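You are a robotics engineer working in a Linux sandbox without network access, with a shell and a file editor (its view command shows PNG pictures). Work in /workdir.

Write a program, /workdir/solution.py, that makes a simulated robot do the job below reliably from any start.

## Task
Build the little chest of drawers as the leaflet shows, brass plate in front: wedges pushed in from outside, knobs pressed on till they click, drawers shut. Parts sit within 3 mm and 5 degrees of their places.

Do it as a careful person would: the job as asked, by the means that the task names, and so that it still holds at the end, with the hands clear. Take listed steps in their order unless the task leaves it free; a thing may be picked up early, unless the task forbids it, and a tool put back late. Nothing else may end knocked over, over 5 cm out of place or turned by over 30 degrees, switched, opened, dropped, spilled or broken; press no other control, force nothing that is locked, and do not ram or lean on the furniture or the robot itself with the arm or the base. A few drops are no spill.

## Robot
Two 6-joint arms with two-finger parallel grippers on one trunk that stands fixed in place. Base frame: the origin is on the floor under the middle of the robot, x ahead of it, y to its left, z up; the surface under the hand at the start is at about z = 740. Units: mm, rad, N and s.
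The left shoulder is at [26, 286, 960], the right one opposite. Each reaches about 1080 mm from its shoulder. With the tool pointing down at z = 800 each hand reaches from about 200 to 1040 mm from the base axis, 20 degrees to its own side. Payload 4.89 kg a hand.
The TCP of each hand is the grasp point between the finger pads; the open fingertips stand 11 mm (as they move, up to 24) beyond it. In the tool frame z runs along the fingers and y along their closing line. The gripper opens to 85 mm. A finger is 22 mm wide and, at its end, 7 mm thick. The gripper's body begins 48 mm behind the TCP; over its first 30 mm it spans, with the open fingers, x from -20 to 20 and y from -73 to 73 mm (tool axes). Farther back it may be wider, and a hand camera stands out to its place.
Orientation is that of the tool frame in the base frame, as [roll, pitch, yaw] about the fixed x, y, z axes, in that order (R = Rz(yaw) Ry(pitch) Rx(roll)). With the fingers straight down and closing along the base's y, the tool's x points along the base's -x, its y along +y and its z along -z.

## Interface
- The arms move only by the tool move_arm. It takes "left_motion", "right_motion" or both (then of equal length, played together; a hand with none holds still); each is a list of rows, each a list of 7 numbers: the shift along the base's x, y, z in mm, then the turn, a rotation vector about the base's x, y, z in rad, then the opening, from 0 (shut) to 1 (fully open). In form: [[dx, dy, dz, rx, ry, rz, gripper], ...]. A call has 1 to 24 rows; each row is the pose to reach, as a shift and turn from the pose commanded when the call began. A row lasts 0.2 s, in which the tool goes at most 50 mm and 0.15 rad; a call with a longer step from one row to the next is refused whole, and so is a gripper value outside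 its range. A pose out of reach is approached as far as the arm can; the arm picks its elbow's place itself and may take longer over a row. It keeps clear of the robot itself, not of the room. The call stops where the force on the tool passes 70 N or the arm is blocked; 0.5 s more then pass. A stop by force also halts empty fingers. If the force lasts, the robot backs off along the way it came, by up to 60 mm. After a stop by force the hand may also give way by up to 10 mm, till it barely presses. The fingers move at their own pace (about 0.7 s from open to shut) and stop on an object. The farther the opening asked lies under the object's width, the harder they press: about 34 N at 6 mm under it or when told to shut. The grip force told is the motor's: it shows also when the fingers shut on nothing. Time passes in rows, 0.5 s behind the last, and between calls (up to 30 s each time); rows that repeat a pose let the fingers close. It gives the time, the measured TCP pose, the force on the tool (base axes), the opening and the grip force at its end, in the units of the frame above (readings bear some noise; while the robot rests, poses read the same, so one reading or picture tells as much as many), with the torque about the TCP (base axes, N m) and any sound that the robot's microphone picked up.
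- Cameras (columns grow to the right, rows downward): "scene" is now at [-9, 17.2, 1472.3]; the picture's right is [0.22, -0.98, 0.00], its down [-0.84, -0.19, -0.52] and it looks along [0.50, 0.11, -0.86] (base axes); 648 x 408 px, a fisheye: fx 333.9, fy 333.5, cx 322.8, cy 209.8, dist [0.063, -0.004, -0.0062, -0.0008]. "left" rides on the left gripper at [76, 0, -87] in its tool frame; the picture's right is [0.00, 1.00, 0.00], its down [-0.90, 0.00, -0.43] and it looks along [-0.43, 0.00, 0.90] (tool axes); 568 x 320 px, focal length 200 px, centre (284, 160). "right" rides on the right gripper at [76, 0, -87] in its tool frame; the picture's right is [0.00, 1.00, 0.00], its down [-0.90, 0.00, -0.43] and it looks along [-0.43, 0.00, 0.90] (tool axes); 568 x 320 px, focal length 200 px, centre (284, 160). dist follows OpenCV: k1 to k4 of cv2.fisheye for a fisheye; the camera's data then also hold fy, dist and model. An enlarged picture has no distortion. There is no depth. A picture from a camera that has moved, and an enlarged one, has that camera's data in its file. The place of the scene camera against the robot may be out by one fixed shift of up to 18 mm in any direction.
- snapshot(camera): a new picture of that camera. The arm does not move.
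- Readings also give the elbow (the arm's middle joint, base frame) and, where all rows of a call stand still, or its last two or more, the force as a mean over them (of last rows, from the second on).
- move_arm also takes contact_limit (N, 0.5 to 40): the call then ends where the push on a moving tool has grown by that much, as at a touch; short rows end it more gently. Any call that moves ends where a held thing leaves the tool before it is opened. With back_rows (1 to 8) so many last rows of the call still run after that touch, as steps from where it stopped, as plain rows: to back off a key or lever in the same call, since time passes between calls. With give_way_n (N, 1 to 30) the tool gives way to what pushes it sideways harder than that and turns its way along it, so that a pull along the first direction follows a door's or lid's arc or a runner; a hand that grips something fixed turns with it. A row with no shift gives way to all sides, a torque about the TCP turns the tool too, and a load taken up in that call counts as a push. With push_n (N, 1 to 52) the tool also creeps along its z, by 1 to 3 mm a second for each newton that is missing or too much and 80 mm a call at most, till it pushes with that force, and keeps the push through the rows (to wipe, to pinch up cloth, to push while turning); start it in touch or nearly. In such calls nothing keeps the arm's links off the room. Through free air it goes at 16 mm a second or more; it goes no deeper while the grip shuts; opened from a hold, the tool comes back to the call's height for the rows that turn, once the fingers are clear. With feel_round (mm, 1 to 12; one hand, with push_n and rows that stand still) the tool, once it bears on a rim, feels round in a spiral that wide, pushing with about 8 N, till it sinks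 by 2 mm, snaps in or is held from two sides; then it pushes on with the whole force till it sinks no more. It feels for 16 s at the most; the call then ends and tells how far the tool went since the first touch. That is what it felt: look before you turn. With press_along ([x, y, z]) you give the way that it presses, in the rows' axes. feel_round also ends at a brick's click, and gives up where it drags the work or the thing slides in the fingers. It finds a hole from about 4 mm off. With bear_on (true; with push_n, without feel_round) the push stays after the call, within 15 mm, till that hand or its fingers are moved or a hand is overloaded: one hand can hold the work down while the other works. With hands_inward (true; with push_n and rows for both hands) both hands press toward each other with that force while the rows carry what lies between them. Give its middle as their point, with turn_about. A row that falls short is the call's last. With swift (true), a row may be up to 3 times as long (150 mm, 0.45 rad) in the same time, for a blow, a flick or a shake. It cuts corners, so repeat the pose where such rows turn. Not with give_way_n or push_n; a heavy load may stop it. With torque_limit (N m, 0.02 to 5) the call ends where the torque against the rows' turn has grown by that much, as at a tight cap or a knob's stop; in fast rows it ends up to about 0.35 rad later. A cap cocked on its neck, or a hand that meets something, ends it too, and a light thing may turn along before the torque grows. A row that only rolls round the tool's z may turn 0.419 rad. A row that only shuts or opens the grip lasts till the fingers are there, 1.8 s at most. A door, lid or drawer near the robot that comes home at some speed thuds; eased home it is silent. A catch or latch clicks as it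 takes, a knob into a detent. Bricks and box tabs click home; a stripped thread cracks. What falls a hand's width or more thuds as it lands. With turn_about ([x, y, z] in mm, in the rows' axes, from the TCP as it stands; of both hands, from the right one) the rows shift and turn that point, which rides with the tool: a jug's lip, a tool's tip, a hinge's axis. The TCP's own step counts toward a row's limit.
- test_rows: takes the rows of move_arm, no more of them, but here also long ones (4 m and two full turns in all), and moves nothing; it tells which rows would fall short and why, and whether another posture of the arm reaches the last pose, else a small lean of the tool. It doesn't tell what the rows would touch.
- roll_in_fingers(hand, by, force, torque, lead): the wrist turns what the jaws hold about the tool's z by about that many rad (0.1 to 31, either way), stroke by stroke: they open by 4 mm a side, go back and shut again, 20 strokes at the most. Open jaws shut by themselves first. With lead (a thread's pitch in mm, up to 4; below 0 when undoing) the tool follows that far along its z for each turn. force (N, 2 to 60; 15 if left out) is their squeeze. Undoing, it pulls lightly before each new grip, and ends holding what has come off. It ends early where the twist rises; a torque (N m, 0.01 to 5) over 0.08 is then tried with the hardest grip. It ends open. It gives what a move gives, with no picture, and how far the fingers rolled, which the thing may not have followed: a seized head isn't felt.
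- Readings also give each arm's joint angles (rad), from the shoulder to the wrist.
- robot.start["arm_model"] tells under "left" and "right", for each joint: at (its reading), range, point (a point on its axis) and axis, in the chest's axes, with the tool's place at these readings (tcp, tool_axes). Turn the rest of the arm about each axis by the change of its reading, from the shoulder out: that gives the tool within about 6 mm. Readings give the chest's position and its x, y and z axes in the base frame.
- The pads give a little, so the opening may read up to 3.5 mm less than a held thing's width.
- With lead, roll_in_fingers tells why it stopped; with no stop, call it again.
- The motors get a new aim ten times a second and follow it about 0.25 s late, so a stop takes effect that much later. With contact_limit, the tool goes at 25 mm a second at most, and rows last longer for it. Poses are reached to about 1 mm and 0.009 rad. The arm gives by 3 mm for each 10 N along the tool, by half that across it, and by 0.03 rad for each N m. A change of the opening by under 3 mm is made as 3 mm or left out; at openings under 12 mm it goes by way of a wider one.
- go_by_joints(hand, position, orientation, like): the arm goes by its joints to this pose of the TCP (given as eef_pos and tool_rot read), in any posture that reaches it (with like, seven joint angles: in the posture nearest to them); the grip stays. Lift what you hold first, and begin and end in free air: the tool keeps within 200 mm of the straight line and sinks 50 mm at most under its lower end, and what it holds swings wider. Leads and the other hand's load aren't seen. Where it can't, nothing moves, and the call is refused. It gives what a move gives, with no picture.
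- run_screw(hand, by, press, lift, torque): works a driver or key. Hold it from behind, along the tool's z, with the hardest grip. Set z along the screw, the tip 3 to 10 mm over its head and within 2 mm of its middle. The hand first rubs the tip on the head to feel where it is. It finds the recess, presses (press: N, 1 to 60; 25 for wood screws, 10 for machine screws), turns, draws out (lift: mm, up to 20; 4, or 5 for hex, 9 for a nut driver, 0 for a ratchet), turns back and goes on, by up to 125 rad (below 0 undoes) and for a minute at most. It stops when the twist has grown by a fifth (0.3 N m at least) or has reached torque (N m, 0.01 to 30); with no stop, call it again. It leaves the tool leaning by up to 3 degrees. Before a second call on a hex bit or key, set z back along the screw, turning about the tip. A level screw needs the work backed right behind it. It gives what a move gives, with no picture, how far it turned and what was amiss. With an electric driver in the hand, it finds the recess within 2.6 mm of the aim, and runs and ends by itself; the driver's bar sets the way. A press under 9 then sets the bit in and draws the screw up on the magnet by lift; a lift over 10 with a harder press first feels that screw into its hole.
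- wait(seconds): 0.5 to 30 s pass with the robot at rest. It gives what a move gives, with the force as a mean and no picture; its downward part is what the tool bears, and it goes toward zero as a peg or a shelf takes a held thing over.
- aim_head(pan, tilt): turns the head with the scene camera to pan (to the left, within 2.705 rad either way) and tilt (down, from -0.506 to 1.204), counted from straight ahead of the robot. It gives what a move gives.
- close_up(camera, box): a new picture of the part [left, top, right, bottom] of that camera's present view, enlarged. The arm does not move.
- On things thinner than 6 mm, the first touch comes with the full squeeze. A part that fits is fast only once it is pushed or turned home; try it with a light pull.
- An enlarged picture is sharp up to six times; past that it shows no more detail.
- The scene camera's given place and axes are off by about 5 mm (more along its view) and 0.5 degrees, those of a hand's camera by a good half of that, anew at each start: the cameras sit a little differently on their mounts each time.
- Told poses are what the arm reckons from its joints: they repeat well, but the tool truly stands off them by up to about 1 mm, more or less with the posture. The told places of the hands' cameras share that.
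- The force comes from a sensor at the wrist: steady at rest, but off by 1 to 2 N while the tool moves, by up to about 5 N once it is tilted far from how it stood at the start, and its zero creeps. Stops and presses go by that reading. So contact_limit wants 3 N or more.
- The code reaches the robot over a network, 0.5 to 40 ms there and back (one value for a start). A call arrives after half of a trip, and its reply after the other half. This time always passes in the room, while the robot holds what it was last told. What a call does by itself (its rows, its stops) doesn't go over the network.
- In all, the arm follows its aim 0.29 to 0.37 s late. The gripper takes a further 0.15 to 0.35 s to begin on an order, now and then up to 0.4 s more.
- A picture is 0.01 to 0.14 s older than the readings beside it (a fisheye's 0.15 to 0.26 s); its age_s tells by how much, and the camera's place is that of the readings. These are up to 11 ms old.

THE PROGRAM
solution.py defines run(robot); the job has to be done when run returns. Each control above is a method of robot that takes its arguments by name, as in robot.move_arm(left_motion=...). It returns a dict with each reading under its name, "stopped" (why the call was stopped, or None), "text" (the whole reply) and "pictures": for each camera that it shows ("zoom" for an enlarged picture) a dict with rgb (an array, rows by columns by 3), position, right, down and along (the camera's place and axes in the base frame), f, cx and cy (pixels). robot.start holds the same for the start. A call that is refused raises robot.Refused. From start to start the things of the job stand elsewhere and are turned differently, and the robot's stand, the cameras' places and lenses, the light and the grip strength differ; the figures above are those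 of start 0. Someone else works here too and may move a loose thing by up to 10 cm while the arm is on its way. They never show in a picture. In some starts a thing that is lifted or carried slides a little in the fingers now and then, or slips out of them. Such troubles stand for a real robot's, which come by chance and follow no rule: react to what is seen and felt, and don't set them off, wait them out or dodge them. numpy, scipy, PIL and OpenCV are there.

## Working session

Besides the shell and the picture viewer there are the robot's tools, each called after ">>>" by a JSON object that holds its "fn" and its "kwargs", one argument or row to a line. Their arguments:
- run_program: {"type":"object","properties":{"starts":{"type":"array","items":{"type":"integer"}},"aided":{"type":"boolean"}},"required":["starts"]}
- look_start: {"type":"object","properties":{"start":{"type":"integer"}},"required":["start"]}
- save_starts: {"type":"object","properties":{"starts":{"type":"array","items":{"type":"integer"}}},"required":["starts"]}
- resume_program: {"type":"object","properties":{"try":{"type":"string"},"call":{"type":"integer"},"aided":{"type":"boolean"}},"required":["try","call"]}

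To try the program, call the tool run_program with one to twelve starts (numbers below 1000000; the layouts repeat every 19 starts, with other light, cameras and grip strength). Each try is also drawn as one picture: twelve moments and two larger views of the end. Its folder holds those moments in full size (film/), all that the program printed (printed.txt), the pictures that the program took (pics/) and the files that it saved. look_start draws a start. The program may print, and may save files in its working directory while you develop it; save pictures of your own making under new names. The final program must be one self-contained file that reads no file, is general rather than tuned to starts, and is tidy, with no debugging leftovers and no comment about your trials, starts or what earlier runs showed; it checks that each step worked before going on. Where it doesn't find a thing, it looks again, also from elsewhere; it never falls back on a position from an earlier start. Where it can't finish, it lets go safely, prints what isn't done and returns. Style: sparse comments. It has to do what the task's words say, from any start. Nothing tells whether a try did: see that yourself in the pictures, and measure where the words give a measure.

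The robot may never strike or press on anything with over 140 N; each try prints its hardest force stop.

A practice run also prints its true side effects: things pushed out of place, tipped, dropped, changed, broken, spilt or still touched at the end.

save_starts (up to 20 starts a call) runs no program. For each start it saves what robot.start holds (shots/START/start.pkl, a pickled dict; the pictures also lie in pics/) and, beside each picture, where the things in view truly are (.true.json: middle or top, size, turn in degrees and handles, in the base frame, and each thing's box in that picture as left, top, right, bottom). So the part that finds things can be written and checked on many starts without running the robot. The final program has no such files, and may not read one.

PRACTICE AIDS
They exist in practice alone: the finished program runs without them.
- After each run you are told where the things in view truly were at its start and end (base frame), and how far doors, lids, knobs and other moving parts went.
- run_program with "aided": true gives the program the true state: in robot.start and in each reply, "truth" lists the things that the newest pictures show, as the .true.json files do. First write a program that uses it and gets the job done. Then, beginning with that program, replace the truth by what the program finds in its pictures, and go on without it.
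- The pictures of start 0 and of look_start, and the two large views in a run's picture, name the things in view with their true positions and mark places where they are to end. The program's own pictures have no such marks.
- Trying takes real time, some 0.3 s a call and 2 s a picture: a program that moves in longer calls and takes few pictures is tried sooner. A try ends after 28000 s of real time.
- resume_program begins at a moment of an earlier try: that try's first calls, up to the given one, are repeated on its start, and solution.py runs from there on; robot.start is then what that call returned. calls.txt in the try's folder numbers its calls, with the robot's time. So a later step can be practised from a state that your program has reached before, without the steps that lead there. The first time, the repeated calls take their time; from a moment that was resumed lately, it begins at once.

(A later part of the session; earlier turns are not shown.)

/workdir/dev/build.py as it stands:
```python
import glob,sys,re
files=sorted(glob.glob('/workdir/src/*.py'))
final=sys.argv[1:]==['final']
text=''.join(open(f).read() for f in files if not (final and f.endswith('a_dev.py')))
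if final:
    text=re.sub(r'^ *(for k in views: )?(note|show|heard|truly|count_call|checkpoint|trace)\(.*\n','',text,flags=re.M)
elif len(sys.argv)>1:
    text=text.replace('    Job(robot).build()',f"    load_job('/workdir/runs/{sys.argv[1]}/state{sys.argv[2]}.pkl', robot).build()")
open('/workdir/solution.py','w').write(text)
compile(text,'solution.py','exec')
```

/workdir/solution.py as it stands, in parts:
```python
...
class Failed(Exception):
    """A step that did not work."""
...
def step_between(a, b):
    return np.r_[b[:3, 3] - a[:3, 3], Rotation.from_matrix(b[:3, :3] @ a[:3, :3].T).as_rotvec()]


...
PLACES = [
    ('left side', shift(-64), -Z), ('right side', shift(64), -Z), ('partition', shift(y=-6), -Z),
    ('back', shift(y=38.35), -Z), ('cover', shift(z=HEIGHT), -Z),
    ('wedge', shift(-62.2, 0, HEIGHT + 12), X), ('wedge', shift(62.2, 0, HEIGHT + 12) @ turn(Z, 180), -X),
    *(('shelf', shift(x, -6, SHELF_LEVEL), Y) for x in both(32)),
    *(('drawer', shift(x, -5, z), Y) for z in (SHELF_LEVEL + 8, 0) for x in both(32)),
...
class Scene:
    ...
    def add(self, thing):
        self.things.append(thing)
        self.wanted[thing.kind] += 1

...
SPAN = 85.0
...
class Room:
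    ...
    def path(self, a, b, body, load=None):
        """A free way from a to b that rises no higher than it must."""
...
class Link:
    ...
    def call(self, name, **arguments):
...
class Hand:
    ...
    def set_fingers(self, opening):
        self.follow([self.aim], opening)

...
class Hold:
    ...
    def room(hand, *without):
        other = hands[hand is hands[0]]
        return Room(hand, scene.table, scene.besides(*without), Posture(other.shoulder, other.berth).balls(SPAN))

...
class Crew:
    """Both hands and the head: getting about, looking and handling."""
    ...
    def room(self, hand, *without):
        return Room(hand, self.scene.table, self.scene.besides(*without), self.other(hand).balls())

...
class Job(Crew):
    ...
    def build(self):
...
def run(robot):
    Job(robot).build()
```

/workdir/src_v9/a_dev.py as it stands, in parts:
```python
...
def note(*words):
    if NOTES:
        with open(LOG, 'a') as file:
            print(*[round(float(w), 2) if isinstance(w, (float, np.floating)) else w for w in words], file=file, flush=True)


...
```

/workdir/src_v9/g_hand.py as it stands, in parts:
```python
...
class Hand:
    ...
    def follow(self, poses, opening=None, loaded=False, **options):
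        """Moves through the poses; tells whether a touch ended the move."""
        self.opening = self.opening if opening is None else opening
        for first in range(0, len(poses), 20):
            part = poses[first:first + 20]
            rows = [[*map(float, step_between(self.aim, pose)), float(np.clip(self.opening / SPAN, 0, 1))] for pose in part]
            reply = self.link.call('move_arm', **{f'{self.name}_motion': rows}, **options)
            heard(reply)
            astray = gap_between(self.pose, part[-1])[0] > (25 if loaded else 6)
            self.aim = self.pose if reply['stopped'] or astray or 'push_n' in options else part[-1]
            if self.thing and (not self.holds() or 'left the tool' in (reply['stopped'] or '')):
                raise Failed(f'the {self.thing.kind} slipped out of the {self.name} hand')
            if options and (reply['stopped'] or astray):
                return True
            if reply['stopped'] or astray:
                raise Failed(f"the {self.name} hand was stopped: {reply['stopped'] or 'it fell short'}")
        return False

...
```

View /workdir/pics/m.png

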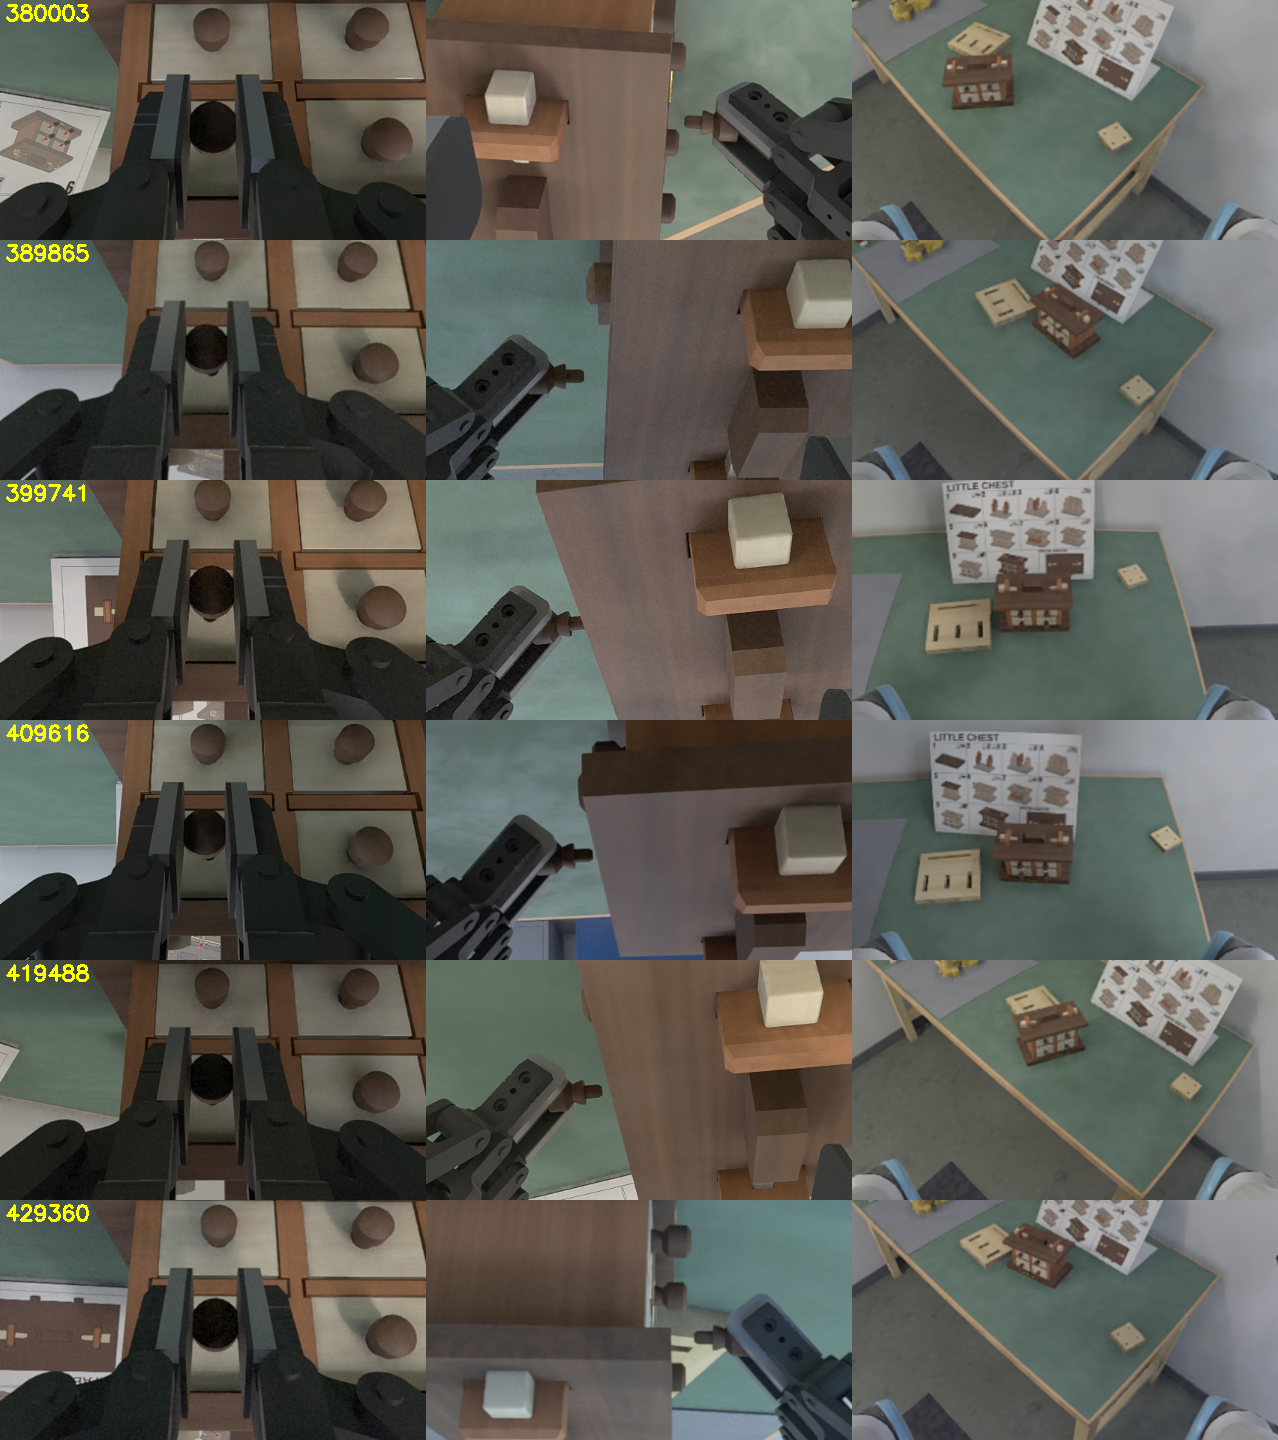

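View /workdir/pics/m2.png

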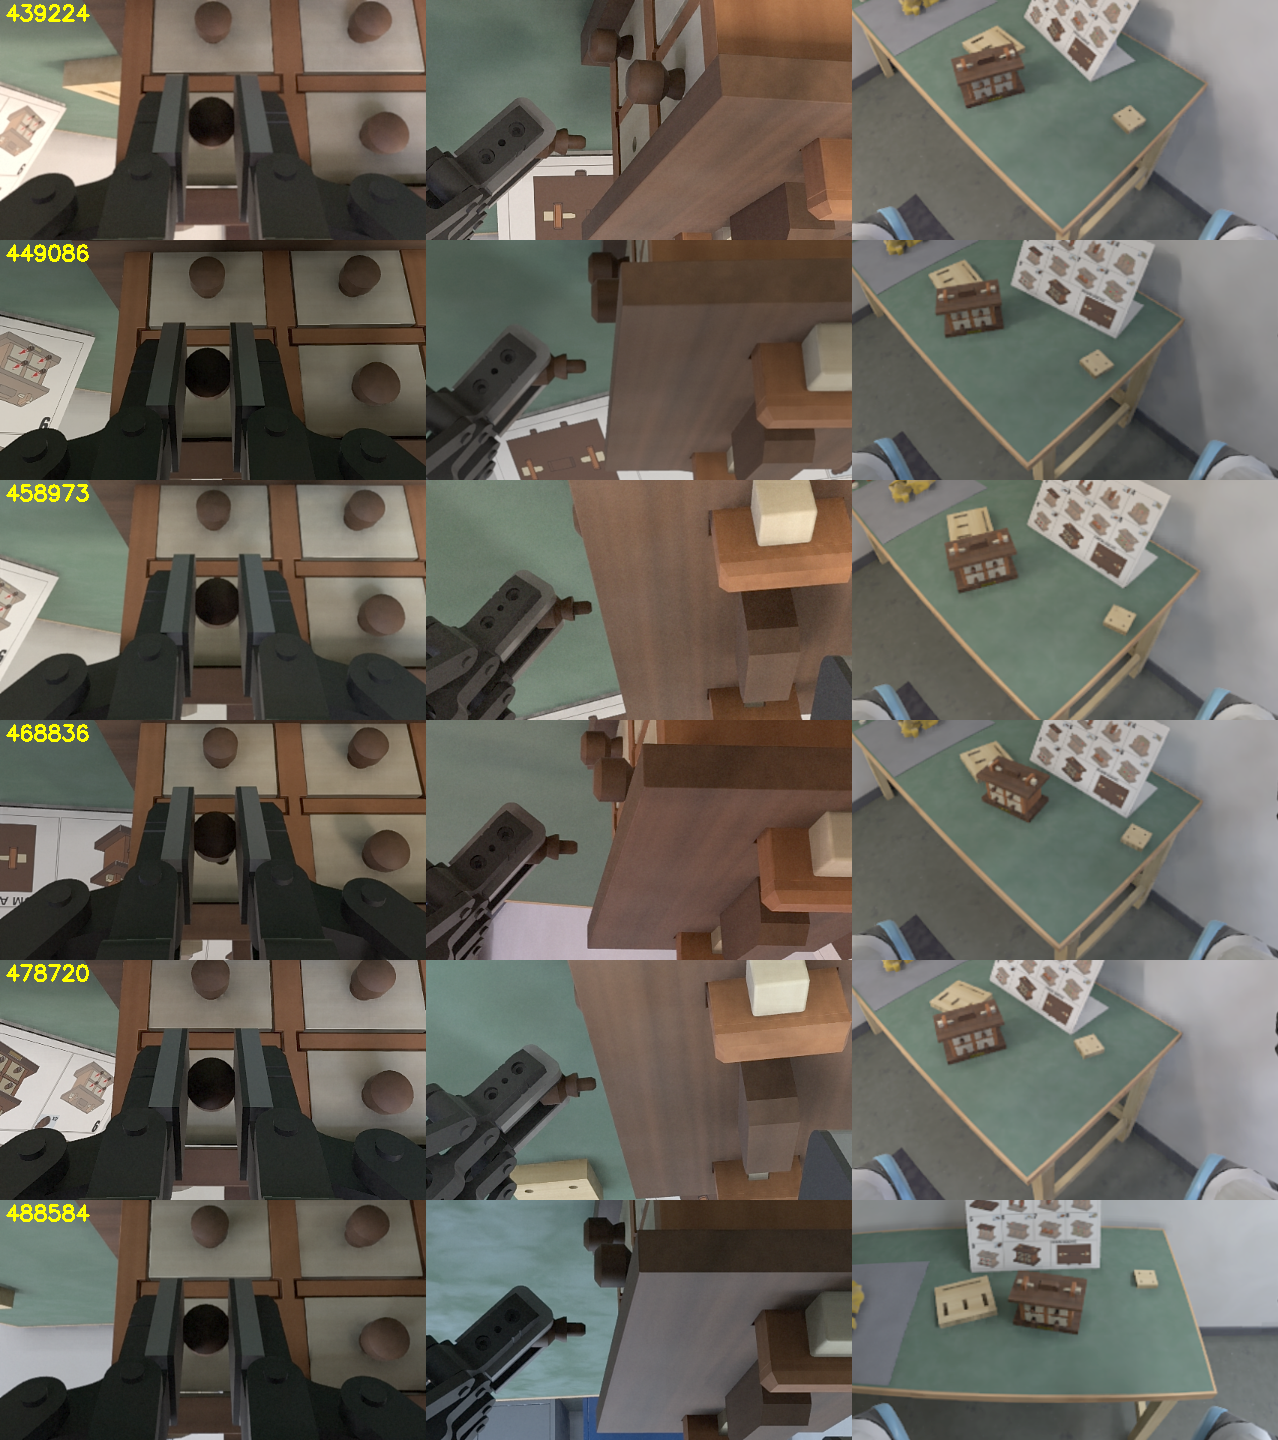

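```bash
cd /workdir; grep -H "slipped" runs/*/log.txt | sed 's/runs.//; s/.log.txt:SETBACK at call//; s/Failed the//; s/slipped out of the//; s/:[0-9]\+//g' | cut -c1-150; sed -n 175,332p src/e_find.py
```

```text
020_start64 407  drawer  left hand | follow < glide < take < fetch < mount
020_start68 192  cover  left hand | follow < glide < take < fetch < mount
020_start69 119  partition  left hand | follow < glide < take < fetch < mount
020_start69 627  knob  right hand | follow < travel < insert < mount
022_start76 485  drawer  left hand | follow < travel < insert < mount
022_start88 536  drawer  left hand | follow < glide < take < fetch < mount
031_start159735 532  drawer  left hand | follow < travel < insert < mount
031_start179481 184  cover  left hand | follow < travel < insert < mount
031_start248587 45  plinth  left hand | follow < travel < set_down < bring < carry < site_plinth < take_stock
032_start299488 201  cover  left hand | follow < glide < take < fetch < mount
032_start299488 392  shelf  right hand | follow < travel < insert < mount
032_start299488 577  drawer  left hand | follow < glide < take < fetch < mount
032_start319223 397  shelf  left hand | follow < travel < insert < mount
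032_start368599 45  plinth  right hand | follow < glide < take < bring < carry < site_plinth < take_stock
032_start368599 66  plinth  right hand | follow < glide < take < bring < carry < site_plinth < take_stock
032_start368599 347  shelf  right hand | follow < travel < insert < mount

    def move(self, thing, pose):
        for part in self.riders(thing):
            part.pose = pose @ inv(thing.pose) @ part.pose
        thing.pose = pose

    def build_in(self, thing, slot):
        self.remove(thing)
        self.built.append((thing.shape, slot))
        self.chest_shape = self.all('plinth')[0].shape = Group(self.built)

    def in_sight(self, view, thing):
        points = place(thing.pose, thing.shape.skin[::1 + len(thing.shape.skin) // 100])
        return view.shows(points, self.besides(thing)).mean()

    def sureness(self, view, thing, fit, others=None):
        """Edge match times the share of the thing's face that has its colour."""
        kind, shape = thing.kind, thing.shape
        points = place(fit.pose, shape.skin[::1 + len(shape.skin) // 300])
        points = points[view.shows(points, self.besides(thing) if others is None else others)]
        if len(points) < 5:
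            return 0.0
        colour = ('dark', 'black') if kind == 'knob' else COLOUR[kind] if shape is SHAPES[kind] else WOOD
        own, green = (view.sample(view.colours[name], view.project(points)[None]).mean() for name in (colour, 'green'))
        return fit.match * min(1.0, own / 0.5) * min(1.0, 1.1 - green) ** 3

    def likely(self, view, thing, ground):
        """Whether the thing would lie on the table, amid the view's ground, and not where it was twice sought in vain."""
        grain = view.pixel_size(thing.middle)
        if not view.shows(thing.middle[None], border=min(thing.shape.radius, 25) / grain).all():
            return False
        inside, width = outline(view, thing.shape, thing.pose, ground.shape), int(np.clip(5 / grain, 3, 15))
        outer, inner = (cv2.dilate(inside, np.ones((k * width + 1,) * 2, np.uint8)) for k in (4, 2))
        around = outer > inner
        in_vain = sum(other.kind == thing.kind and np.linalg.norm(other.middle - thing.middle) < 15
                      and other.pose[2, :3] @ thing.pose[2, :3] > 0.99 for other in self.mirages)
        return self.table.margin(thing.middle) > 10 and ground[around].sum() > 0.55 * around.sum() and in_vain < 2

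    def search(self, view, kind, shape=None, count=1, rests=None, rise=2.0, upon=None):
        """Up to so many poses of the kind, on the table or upon a thing, where nothing known explains the view."""
        shape = shape or (self.chest_shape if kind == 'plinth' else SHAPES[kind])
        mask = view.colours[COLOUR[kind] if shape is SHAPES[kind] else WOOD].copy()
        known = np.zeros(mask.shape, bool)
        for other, pose in self.besides(upon):
            known |= cv2.dilate(outline(view, other, pose, mask.shape), np.ones((3, 3))) > 0
        top = outline(view, upon.shape, upon.pose, mask.shape) if upon else np.zeros_like(known)
        mask[known | ((cv2.dilate(top, np.ones((25, 25))) if upon else self.table.in_view(view)) == 0)] = 0.3
        rests = [resting(shape, rest, upon.pose[2, 3] if upon else TABLE) for rest in rests or RESTS.get(kind, [LEVEL])]
        spots = patches(view, mask, shape, rests, PERIOD.get(kind, 360))
        ground = known | (top > 0) | (view.colours['green'] > 0.2)
        spots = [one for one in spots if self.likely(view, Thing(kind, one[1], shape), ground)]
        slack, fits = 3 + 0.08 * shape.radius, []
        for score, pose in spots[:4 + 3 * count]:
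            if score > 0.7 * spots[min(2 * count, len(spots)) - 1][0]:
                fit = Fit([view], shape, pose, leeway((slack, slack, rise), (0, 0, 10)), self.besides())
                fits.append((self.sureness(view, Thing(kind, pose, shape), fit), score, fit.pose))
        found = []
        for sureness, score, pose in sorted(fits, key=lambda one: -one[0] * one[1] ** 0.5):
            if sureness > 0.45 and all(np.linalg.norm(place(pose, shape.middle) - place(other, shape.middle))
                                       > 0.8 * shape.radius for other in found):
                found.append(pose)
        return [self.way_round(view, shape, pose) for pose in found[:count]]

    def way_round(self, view, shape, pose):
        """The pose or its half turn, whichever has more edges borne out: a side's grooves show on one face only."""
        fits = [Fit([view], shape, pose @ turn(Z, angle), leeway((2, 2, 1), (0, 0, 2)), self.besides(), search=False)
                for angle in (0, 180)]
        return max(fits, key=lambda fit: fit.count * (fit.match - 0.4)).pose

    def find_leaflet(self, view):
        """Its foot is a straight white edge along the table, with green in front and at both ends."""
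        xs, ys = (np.arange(low, high, 5.0) for low, high in zip(self.table.low, self.table.high))
        ground = place(self.table.pose, np.stack(np.broadcast_arrays(xs, ys[:, None], 0), -1))
        lead = view.sample(view.colours['white'] - view.colours['green'], view.project(ground))
        across, deep = np.meshgrid(*[np.arange(-50, 51) * 5.0] * 2)
        best = -np.inf, None
        for angle in range(-30, 31, 2):
            x, y = place(turn(Z, -angle), np.stack([across, deep, 0 * deep], -1)).transpose(2, 0, 1)[:2]
            inside = (np.abs(x) < 210) & (y > 0) & (y < 25)
            around = (np.abs(x) < 240) & (np.abs(y) < 25) & ~inside
            scores = cv2.filter2D(lead, -1, inside / inside.sum() - around / around.sum(), borderType=cv2.BORDER_CONSTANT)
            _, score, _, (column, row) = cv2.minMaxLoc(scores)
            best = max(best, (score, self.table.pose @ shift(xs[column], ys[row]) @ turn(Z, angle)), key=lambda one: one[0])
        if best[0] > 0.9:
            fit = Fit([view], SHAPES['leaflet'], best[1], leeway((25, 8, 2), (0, 0, 2)))
            self.things.append(Thing('leaflet', fit.pose))

    def refit(self, view, thing, slack):
        """The thing's pose in the view, if it is within the slack of where it was."""
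        spread = leeway((slack, slack, 1), (0, 0, 0 if thing.spins else slack))
        fit = Fit([view], thing.shape, thing.pose, spread, self.besides(thing))
        return fit.pose if self.sureness(view, thing, fit) > 0.45 else None

    def pinpoint(self, views, thing, others, slips, spread):
        """The thing's fits in those of the views that show it, round the pose that all of them bear out best."""
        def merit(k, fit):
            return self.sureness(views[k], thing, fit, others) * (fit.count >= 25)

        guesses = [thing.pose]
        for k in views:
            fits = [Fit([views[k]], thing.shape, slip @ thing.pose, spread, others) for slip in (LEVEL, *slips)]
            guesses.append(max(fits, key=functools.partial(merit, k)).pose)
        trials = [{k: Fit([views[k]], thing.shape, guess, CLOSE, others) for k in views} for guess in guesses]
        note('   fit', thing.kind, *[np.array([merit(*one) for one in fits.items()]) for fits in trials])
        best = max(trials, key=lambda fits: sum(itertools.starmap(merit, fits.items())))
        return {k: fit for k, fit in best.items() if merit(k, fit) > 0.45}

    def touch_up(self, view, centre):
        """Takes the poses of a thing's neighbours from a close view."""
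        for thing in self.things:
            if thing is not centre and thing.kind != 'leaflet' and not thing.sure and self.in_sight(view, thing) > 0.6:
                pose = self.refit(view, thing, 5)
                if pose is not None:
                    thing.pose, thing.sure = pose, True

    def review(self, view):
        """Forgets the things that the view should show and does not."""
        for thing in list(self.things):
            if thing.kind != 'leaflet' and self.in_sight(view, thing) > 0.4:
                pose = self.refit(view, thing, 7)
                if pose is None or np.any(np.array(gap_between(pose, thing.pose)) > (6, 4)):
                    self.things.remove(thing)
                if pose is not None and thing not in self.things:
                    self.things.append(Thing(thing.kind, pose, thing.shape))

    def discover(self, view, close=False):
        """Looks for all that is missing. Only a close view can tell which way up a small part lies."""
        if self.missing('leaflet'):
            self.find_leaflet(view)
        for kind in ('plinth', 'cover', 'rack', 'knob block', 'drawer', 'shelf', *IN_RACK, 'wedge', 'knob'):
            if kind == 'rack' and self.missing(kind):
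                parts = [part for part in IN_RACK if self.missing(part)]
                group = Group([(SHAPES[kind], LEVEL)] + [(SHAPES[part], IN_RACK[part]) for part in parts])
                for pose in self.search(view, kind, group):
                    self.things += [Thing(kind, pose)] + [Thing(part, pose @ IN_RACK[part]) for part in parts]
                continue
            for seat in self.seats(kind):
                vacant = all(gap_between(seat, known.pose)[0] > 10 for known in self.all(kind))
                if self.missing(kind) > 0 and vacant and self.refit(view, Thing(kind, seat), 3) is not None:
                    self.things.append(Thing(kind, seat))
            rests = RESTS.get(kind, [LEVEL])
            tops = [holder for holder in self.things if holder.kind in SEATS and SHAPES[kind].radius < holder.shape.radius]
            for some, upon in [(rests, top) for top in (None, *tops)] if close else ((rests[:1], None), (rests[1:], None)):
                if some and self.missing(kind) > 0:
                    poses = self.search(view, kind, count=self.missing(kind), rests=some, upon=upon)
                    self.things += [Thing(kind, pose) for pose in poses]
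        for chest in self.all('plinth'):
            chest.shape = self.chest_shape

    def clutter(self, view):
        """Points of the table that are neither bare nor hidden by a known thing."""
        known = view.colours['green'] > 0.3
        for shape, pose in self.besides():
            known |= outline(view, shape, pose, known.shape) > 0
        rows, columns = np.nonzero(cv2.erode(self.table.in_view(view) * ~known, np.ones((25, 25)))[::12, ::12])
        return view.on_plane(np.c_[columns, rows] * 12.0, TABLE)
```

```bash
cd /workdir; for f in $(grep -l slipped runs/*/log.txt); do grep -n -B4 "slipped" $f | grep -v "inspect\|fit \|width\|at grasp" | cut -c1-130 | grep "STOPPED\|slipped" | sed "s#^#$(basename $(dirname $f)) #"; done; sed -n 484,486p runs/022_start76/calls.txt;  sed -n 528,533p runs/031_start159735/calls.txt; sed -n 180,185p runs/031_start179481/calls.txt; sed -n 388,393p runs/032_start299488/calls.txt; sed -n 393,398p runs/032_start319223/calls.txt; sed -n 343,348p runs/032_start368599/calls.txt
```

```text
020_start64 388-  STOPPED 407 stopped in row 5 (left hand): the held thing left the tool; the commanded pose is now the measured one
020_start64 389:SETBACK at call 407 Failed the drawer slipped out of the left hand | follow:1199 < glide:1207 < take:1757 < fetch:1949 < mount
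020_start68 155-  STOPPED 192 stopped in row 5 (left hand): the held thing left the tool; the commanded pose is now the measured one
020_start68 156:SETBACK at call 192 Failed the cover slipped out of the left hand | follow:1199 < glide:1207 < take:1757 < fetch:1949 < mount:
020_start69 88-  STOPPED 119 stopped in row 5 (left hand): the held thing left the tool; the commanded pose is now the measured one
020_start69 89:SETBACK at call 119 Failed the partition slipped out of the left hand | follow:1199 < glide:1207 < take:1757 < fetch:1949 < mou
020_start69 601-  STOPPED 627 stopped in row 3 (right hand): the held thing left the tool; the commanded pose is now the measured one
020_start69 602:SETBACK at call 627 Failed the knob slipped out of the right hand | follow:1199 < travel:1508 < insert:1961 < mount:2091
022_start76 363-  STOPPED 485 stopped in row 6 (left hand): the held thing left the tool; the commanded pose is now the measured one
022_start76 364:SETBACK at call 485 Failed the drawer slipped out of the left hand | follow:1236 < travel:1544 < insert:2005 < mount:2138
022_start88 408-  STOPPED 536 stopped in row 5 (left hand): the held thing left the tool; the commanded pose is now the measured one
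022_start88 409:SETBACK at call 536 Failed the drawer slipped out of the left hand | follow:1236 < glide:1244 < take:1794 < fetch:1992 < mount
031_start159735 306-  STOPPED 532 stopped in row 10 (left hand): the held thing left the tool; the commanded pose is now the measured one
031_start159735 307:SETBACK at call 532 Failed the drawer slipped out of the left hand | follow:1269 < travel:1585 < insert:2079 < mount:2220
031_start179481 82-  STOPPED 184 stopped in row 4 (left hand): the held thing left the tool; the commanded pose is now the measured one
031_start179481 83:SETBACK at call 184 Failed the cover slipped out of the left hand | follow:1269 < travel:1585 < insert:2079 < mount:2220
031_start248587 10-  STOPPED 45 stopped in row 20 (left hand): the held thing left the tool; the commanded pose is now the measured one
031_start248587 11:SETBACK at call 45 Failed the plinth slipped out of the left hand | follow:1269 < travel:1585 < set_down:1860 < bring:1874 < ca
032_start299488 92-  STOPPED 201 stopped in row 5 (left hand): the held thing left the tool; the commanded pose is now the measured one
032_start299488 93:SETBACK at call 201 Failed the cover slipped out of the left hand | follow:1271 < glide:1279 < take:1850 < fetch:2055 < mount:2
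032_start299488 197-  STOPPED 392 stopped in row 5 (right hand): the held thing left the tool; the commanded pose is now the measured one
032_start299488 198:SETBACK at call 392 Failed the shelf slipped out of the right hand | follow:1271 < travel:1587 < insert:2083 < mount:2224
032_start299488 306-  STOPPED 577 stopped in row 5 (left hand): the held thing left the tool; the commanded pose is now the measured one
032_start299488 307:SETBACK at call 577 Failed the drawer slipped out of the left hand | follow:1271 < glide:1279 < take:1850 < fetch:2055 < mount
032_start319223 210-  STOPPED 397 stopped in row 1 (left hand): the held thing left the tool; the commanded pose is now the measured one
032_start319223 211:SETBACK at call 397 Failed the shelf slipped out of the left hand | follow:1271 < travel:1587 < insert:2083 < mount:2224
032_start368599 11-  STOPPED 45 stopped in row 5 (right hand): the held thing left the tool; the commanded pose is now the measured one
032_start368599 12:SETBACK at call 45 Failed the plinth slipped out of the right hand | follow:1271 < glide:1279 < take:1850 < bring:1876 < carry:
032_start368599 20-  STOPPED 66 stopped in row 5 (right hand): the held thing left the tool; the commanded pose is now the measured one
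032_start368599 21:SETBACK at call 66 Failed the plinth slipped out of the right hand | follow:1271 < glide:1279 < take:1850 < bring:1876 < carry:
032_start368599 174-  STOPPED 347 stopped in row 11 (right hand): the held thing left the tool; the commanded pose is now the measured one
032_start368599 175:SETBACK at call 347 Failed the shelf slipped out of the right hand | follow:1271 < travel:1587 < insert:2083 < mount:2224
484 936.0 s move_arm
485 937.6 s move_arm
486 939.1 s wait
528 973.5 s move_arm
529 975.4 s move_arm
530 976.6 s move_arm
531 978.3 s move_arm
532 980.9 s move_arm
533 982.4 s wait
180 324.2 s move_arm
181 326.1 s move_arm
182 327.5 s move_arm
183 329.1 s move_arm
184 330.5 s move_arm
185 332.1 s wait
388 660.6 s move_arm
389 662.5 s move_arm
390 664.3 s move_arm
391 666.0 s move_arm
392 667.8 s move_arm
393 669.4 s wait
393 707.0 s move_arm
394 708.9 s move_arm
395 711.1 s move_arm
396 712.7 s move_arm
397 713.3 s move_arm
398 714.8 s wait
343 607.8 s move_arm
344 609.6 s move_arm
345 611.8 s move_arm
346 613.4 s move_arm
347 616.3 s move_arm
348 617.9 s wait
```

```bash
cd /workdir; cp -r src src_v10; cat > dev/stress.py <<'EOF'


DICE = np.random.default_rng()
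DROPPED = set()
JOB = []
_travel, _mount = Crew.travel, Job.mount


def dropping_travel(self, hand, pose, opening=None):
    step = len(PLACES) - len(self.steps)
    if not (hand.thing and sys._getframe(1).f_code.co_name == 'insert' and step not in DROPPED and DICE.random() < KINDS.get(hand.thing.kind, 0)):
        if hand.thing and sys._getframe(1).f_code.co_name == 'insert':
            DROPPED.add(step)
        return _travel(self, hand, pose, opening)
    DROPPED.add(step)
    poses = self.room(hand).path(hand.aim, pose, hand.body, hand.load)
    k = min(int(DICE.integers(0, 8)), max(len(poses) - 4, 0))
    part = poses[:k + 4]
    rows = [[*map(float, step_between(hand.aim, p)), 0.0 if i < k else min((hand.width + 12) / SPAN, 1.0)] for i, p in enumerate(part)]
    note('DROP', hand.thing.kind, 'row', k, 'from', (part[min(k + 1, len(part) - 1)] @ hand.grip)[:3, 3].round())
    self.link.call('move_arm', **{f'{hand.name}_motion': rows})
    hand.aim, thing, hand.thing = hand.pose, hand.thing, None
    self.link.call('wait', seconds=0.6)
    hand.set_fingers(0)
    hand.thing = thing
    raise Failed(f'the {thing.kind} slipped out of the {hand.name} hand')


def stopping_mount(self, *args):
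    _mount(self, *args)
    if len(PLACES) - len(self.steps) == LAST:
        self.steps = self.steps[:1]


Crew.travel, Job.mount = dropping_travel, stopping_mount
EOF
cat > dev/mkstress.py <<'EOF'
import subprocess,sys
subprocess.run(['python3','/workdir/dev/build.py']+sys.argv[3:])
open('/workdir/solution.py','a').write(open('/workdir/dev/stress.py').read()+f"KINDS, LAST = {sys.argv[1]}, {sys.argv[2]}\n")
EOF
python3 dev/mkstress.py "{'left side': .6, 'right side': .7, 'partition': .8, 'back': 1}" 3; tail -3 solution.py; python3 -c "compile(open('solution.py').read(),'s','exec')"
```

```text
Crew.travel, Job.mount = dropping_travel, stopping_mount
KINDS, LAST = {'left side': .6, 'right side': .7, 'partition': .8, 'back': 1}, 3
```

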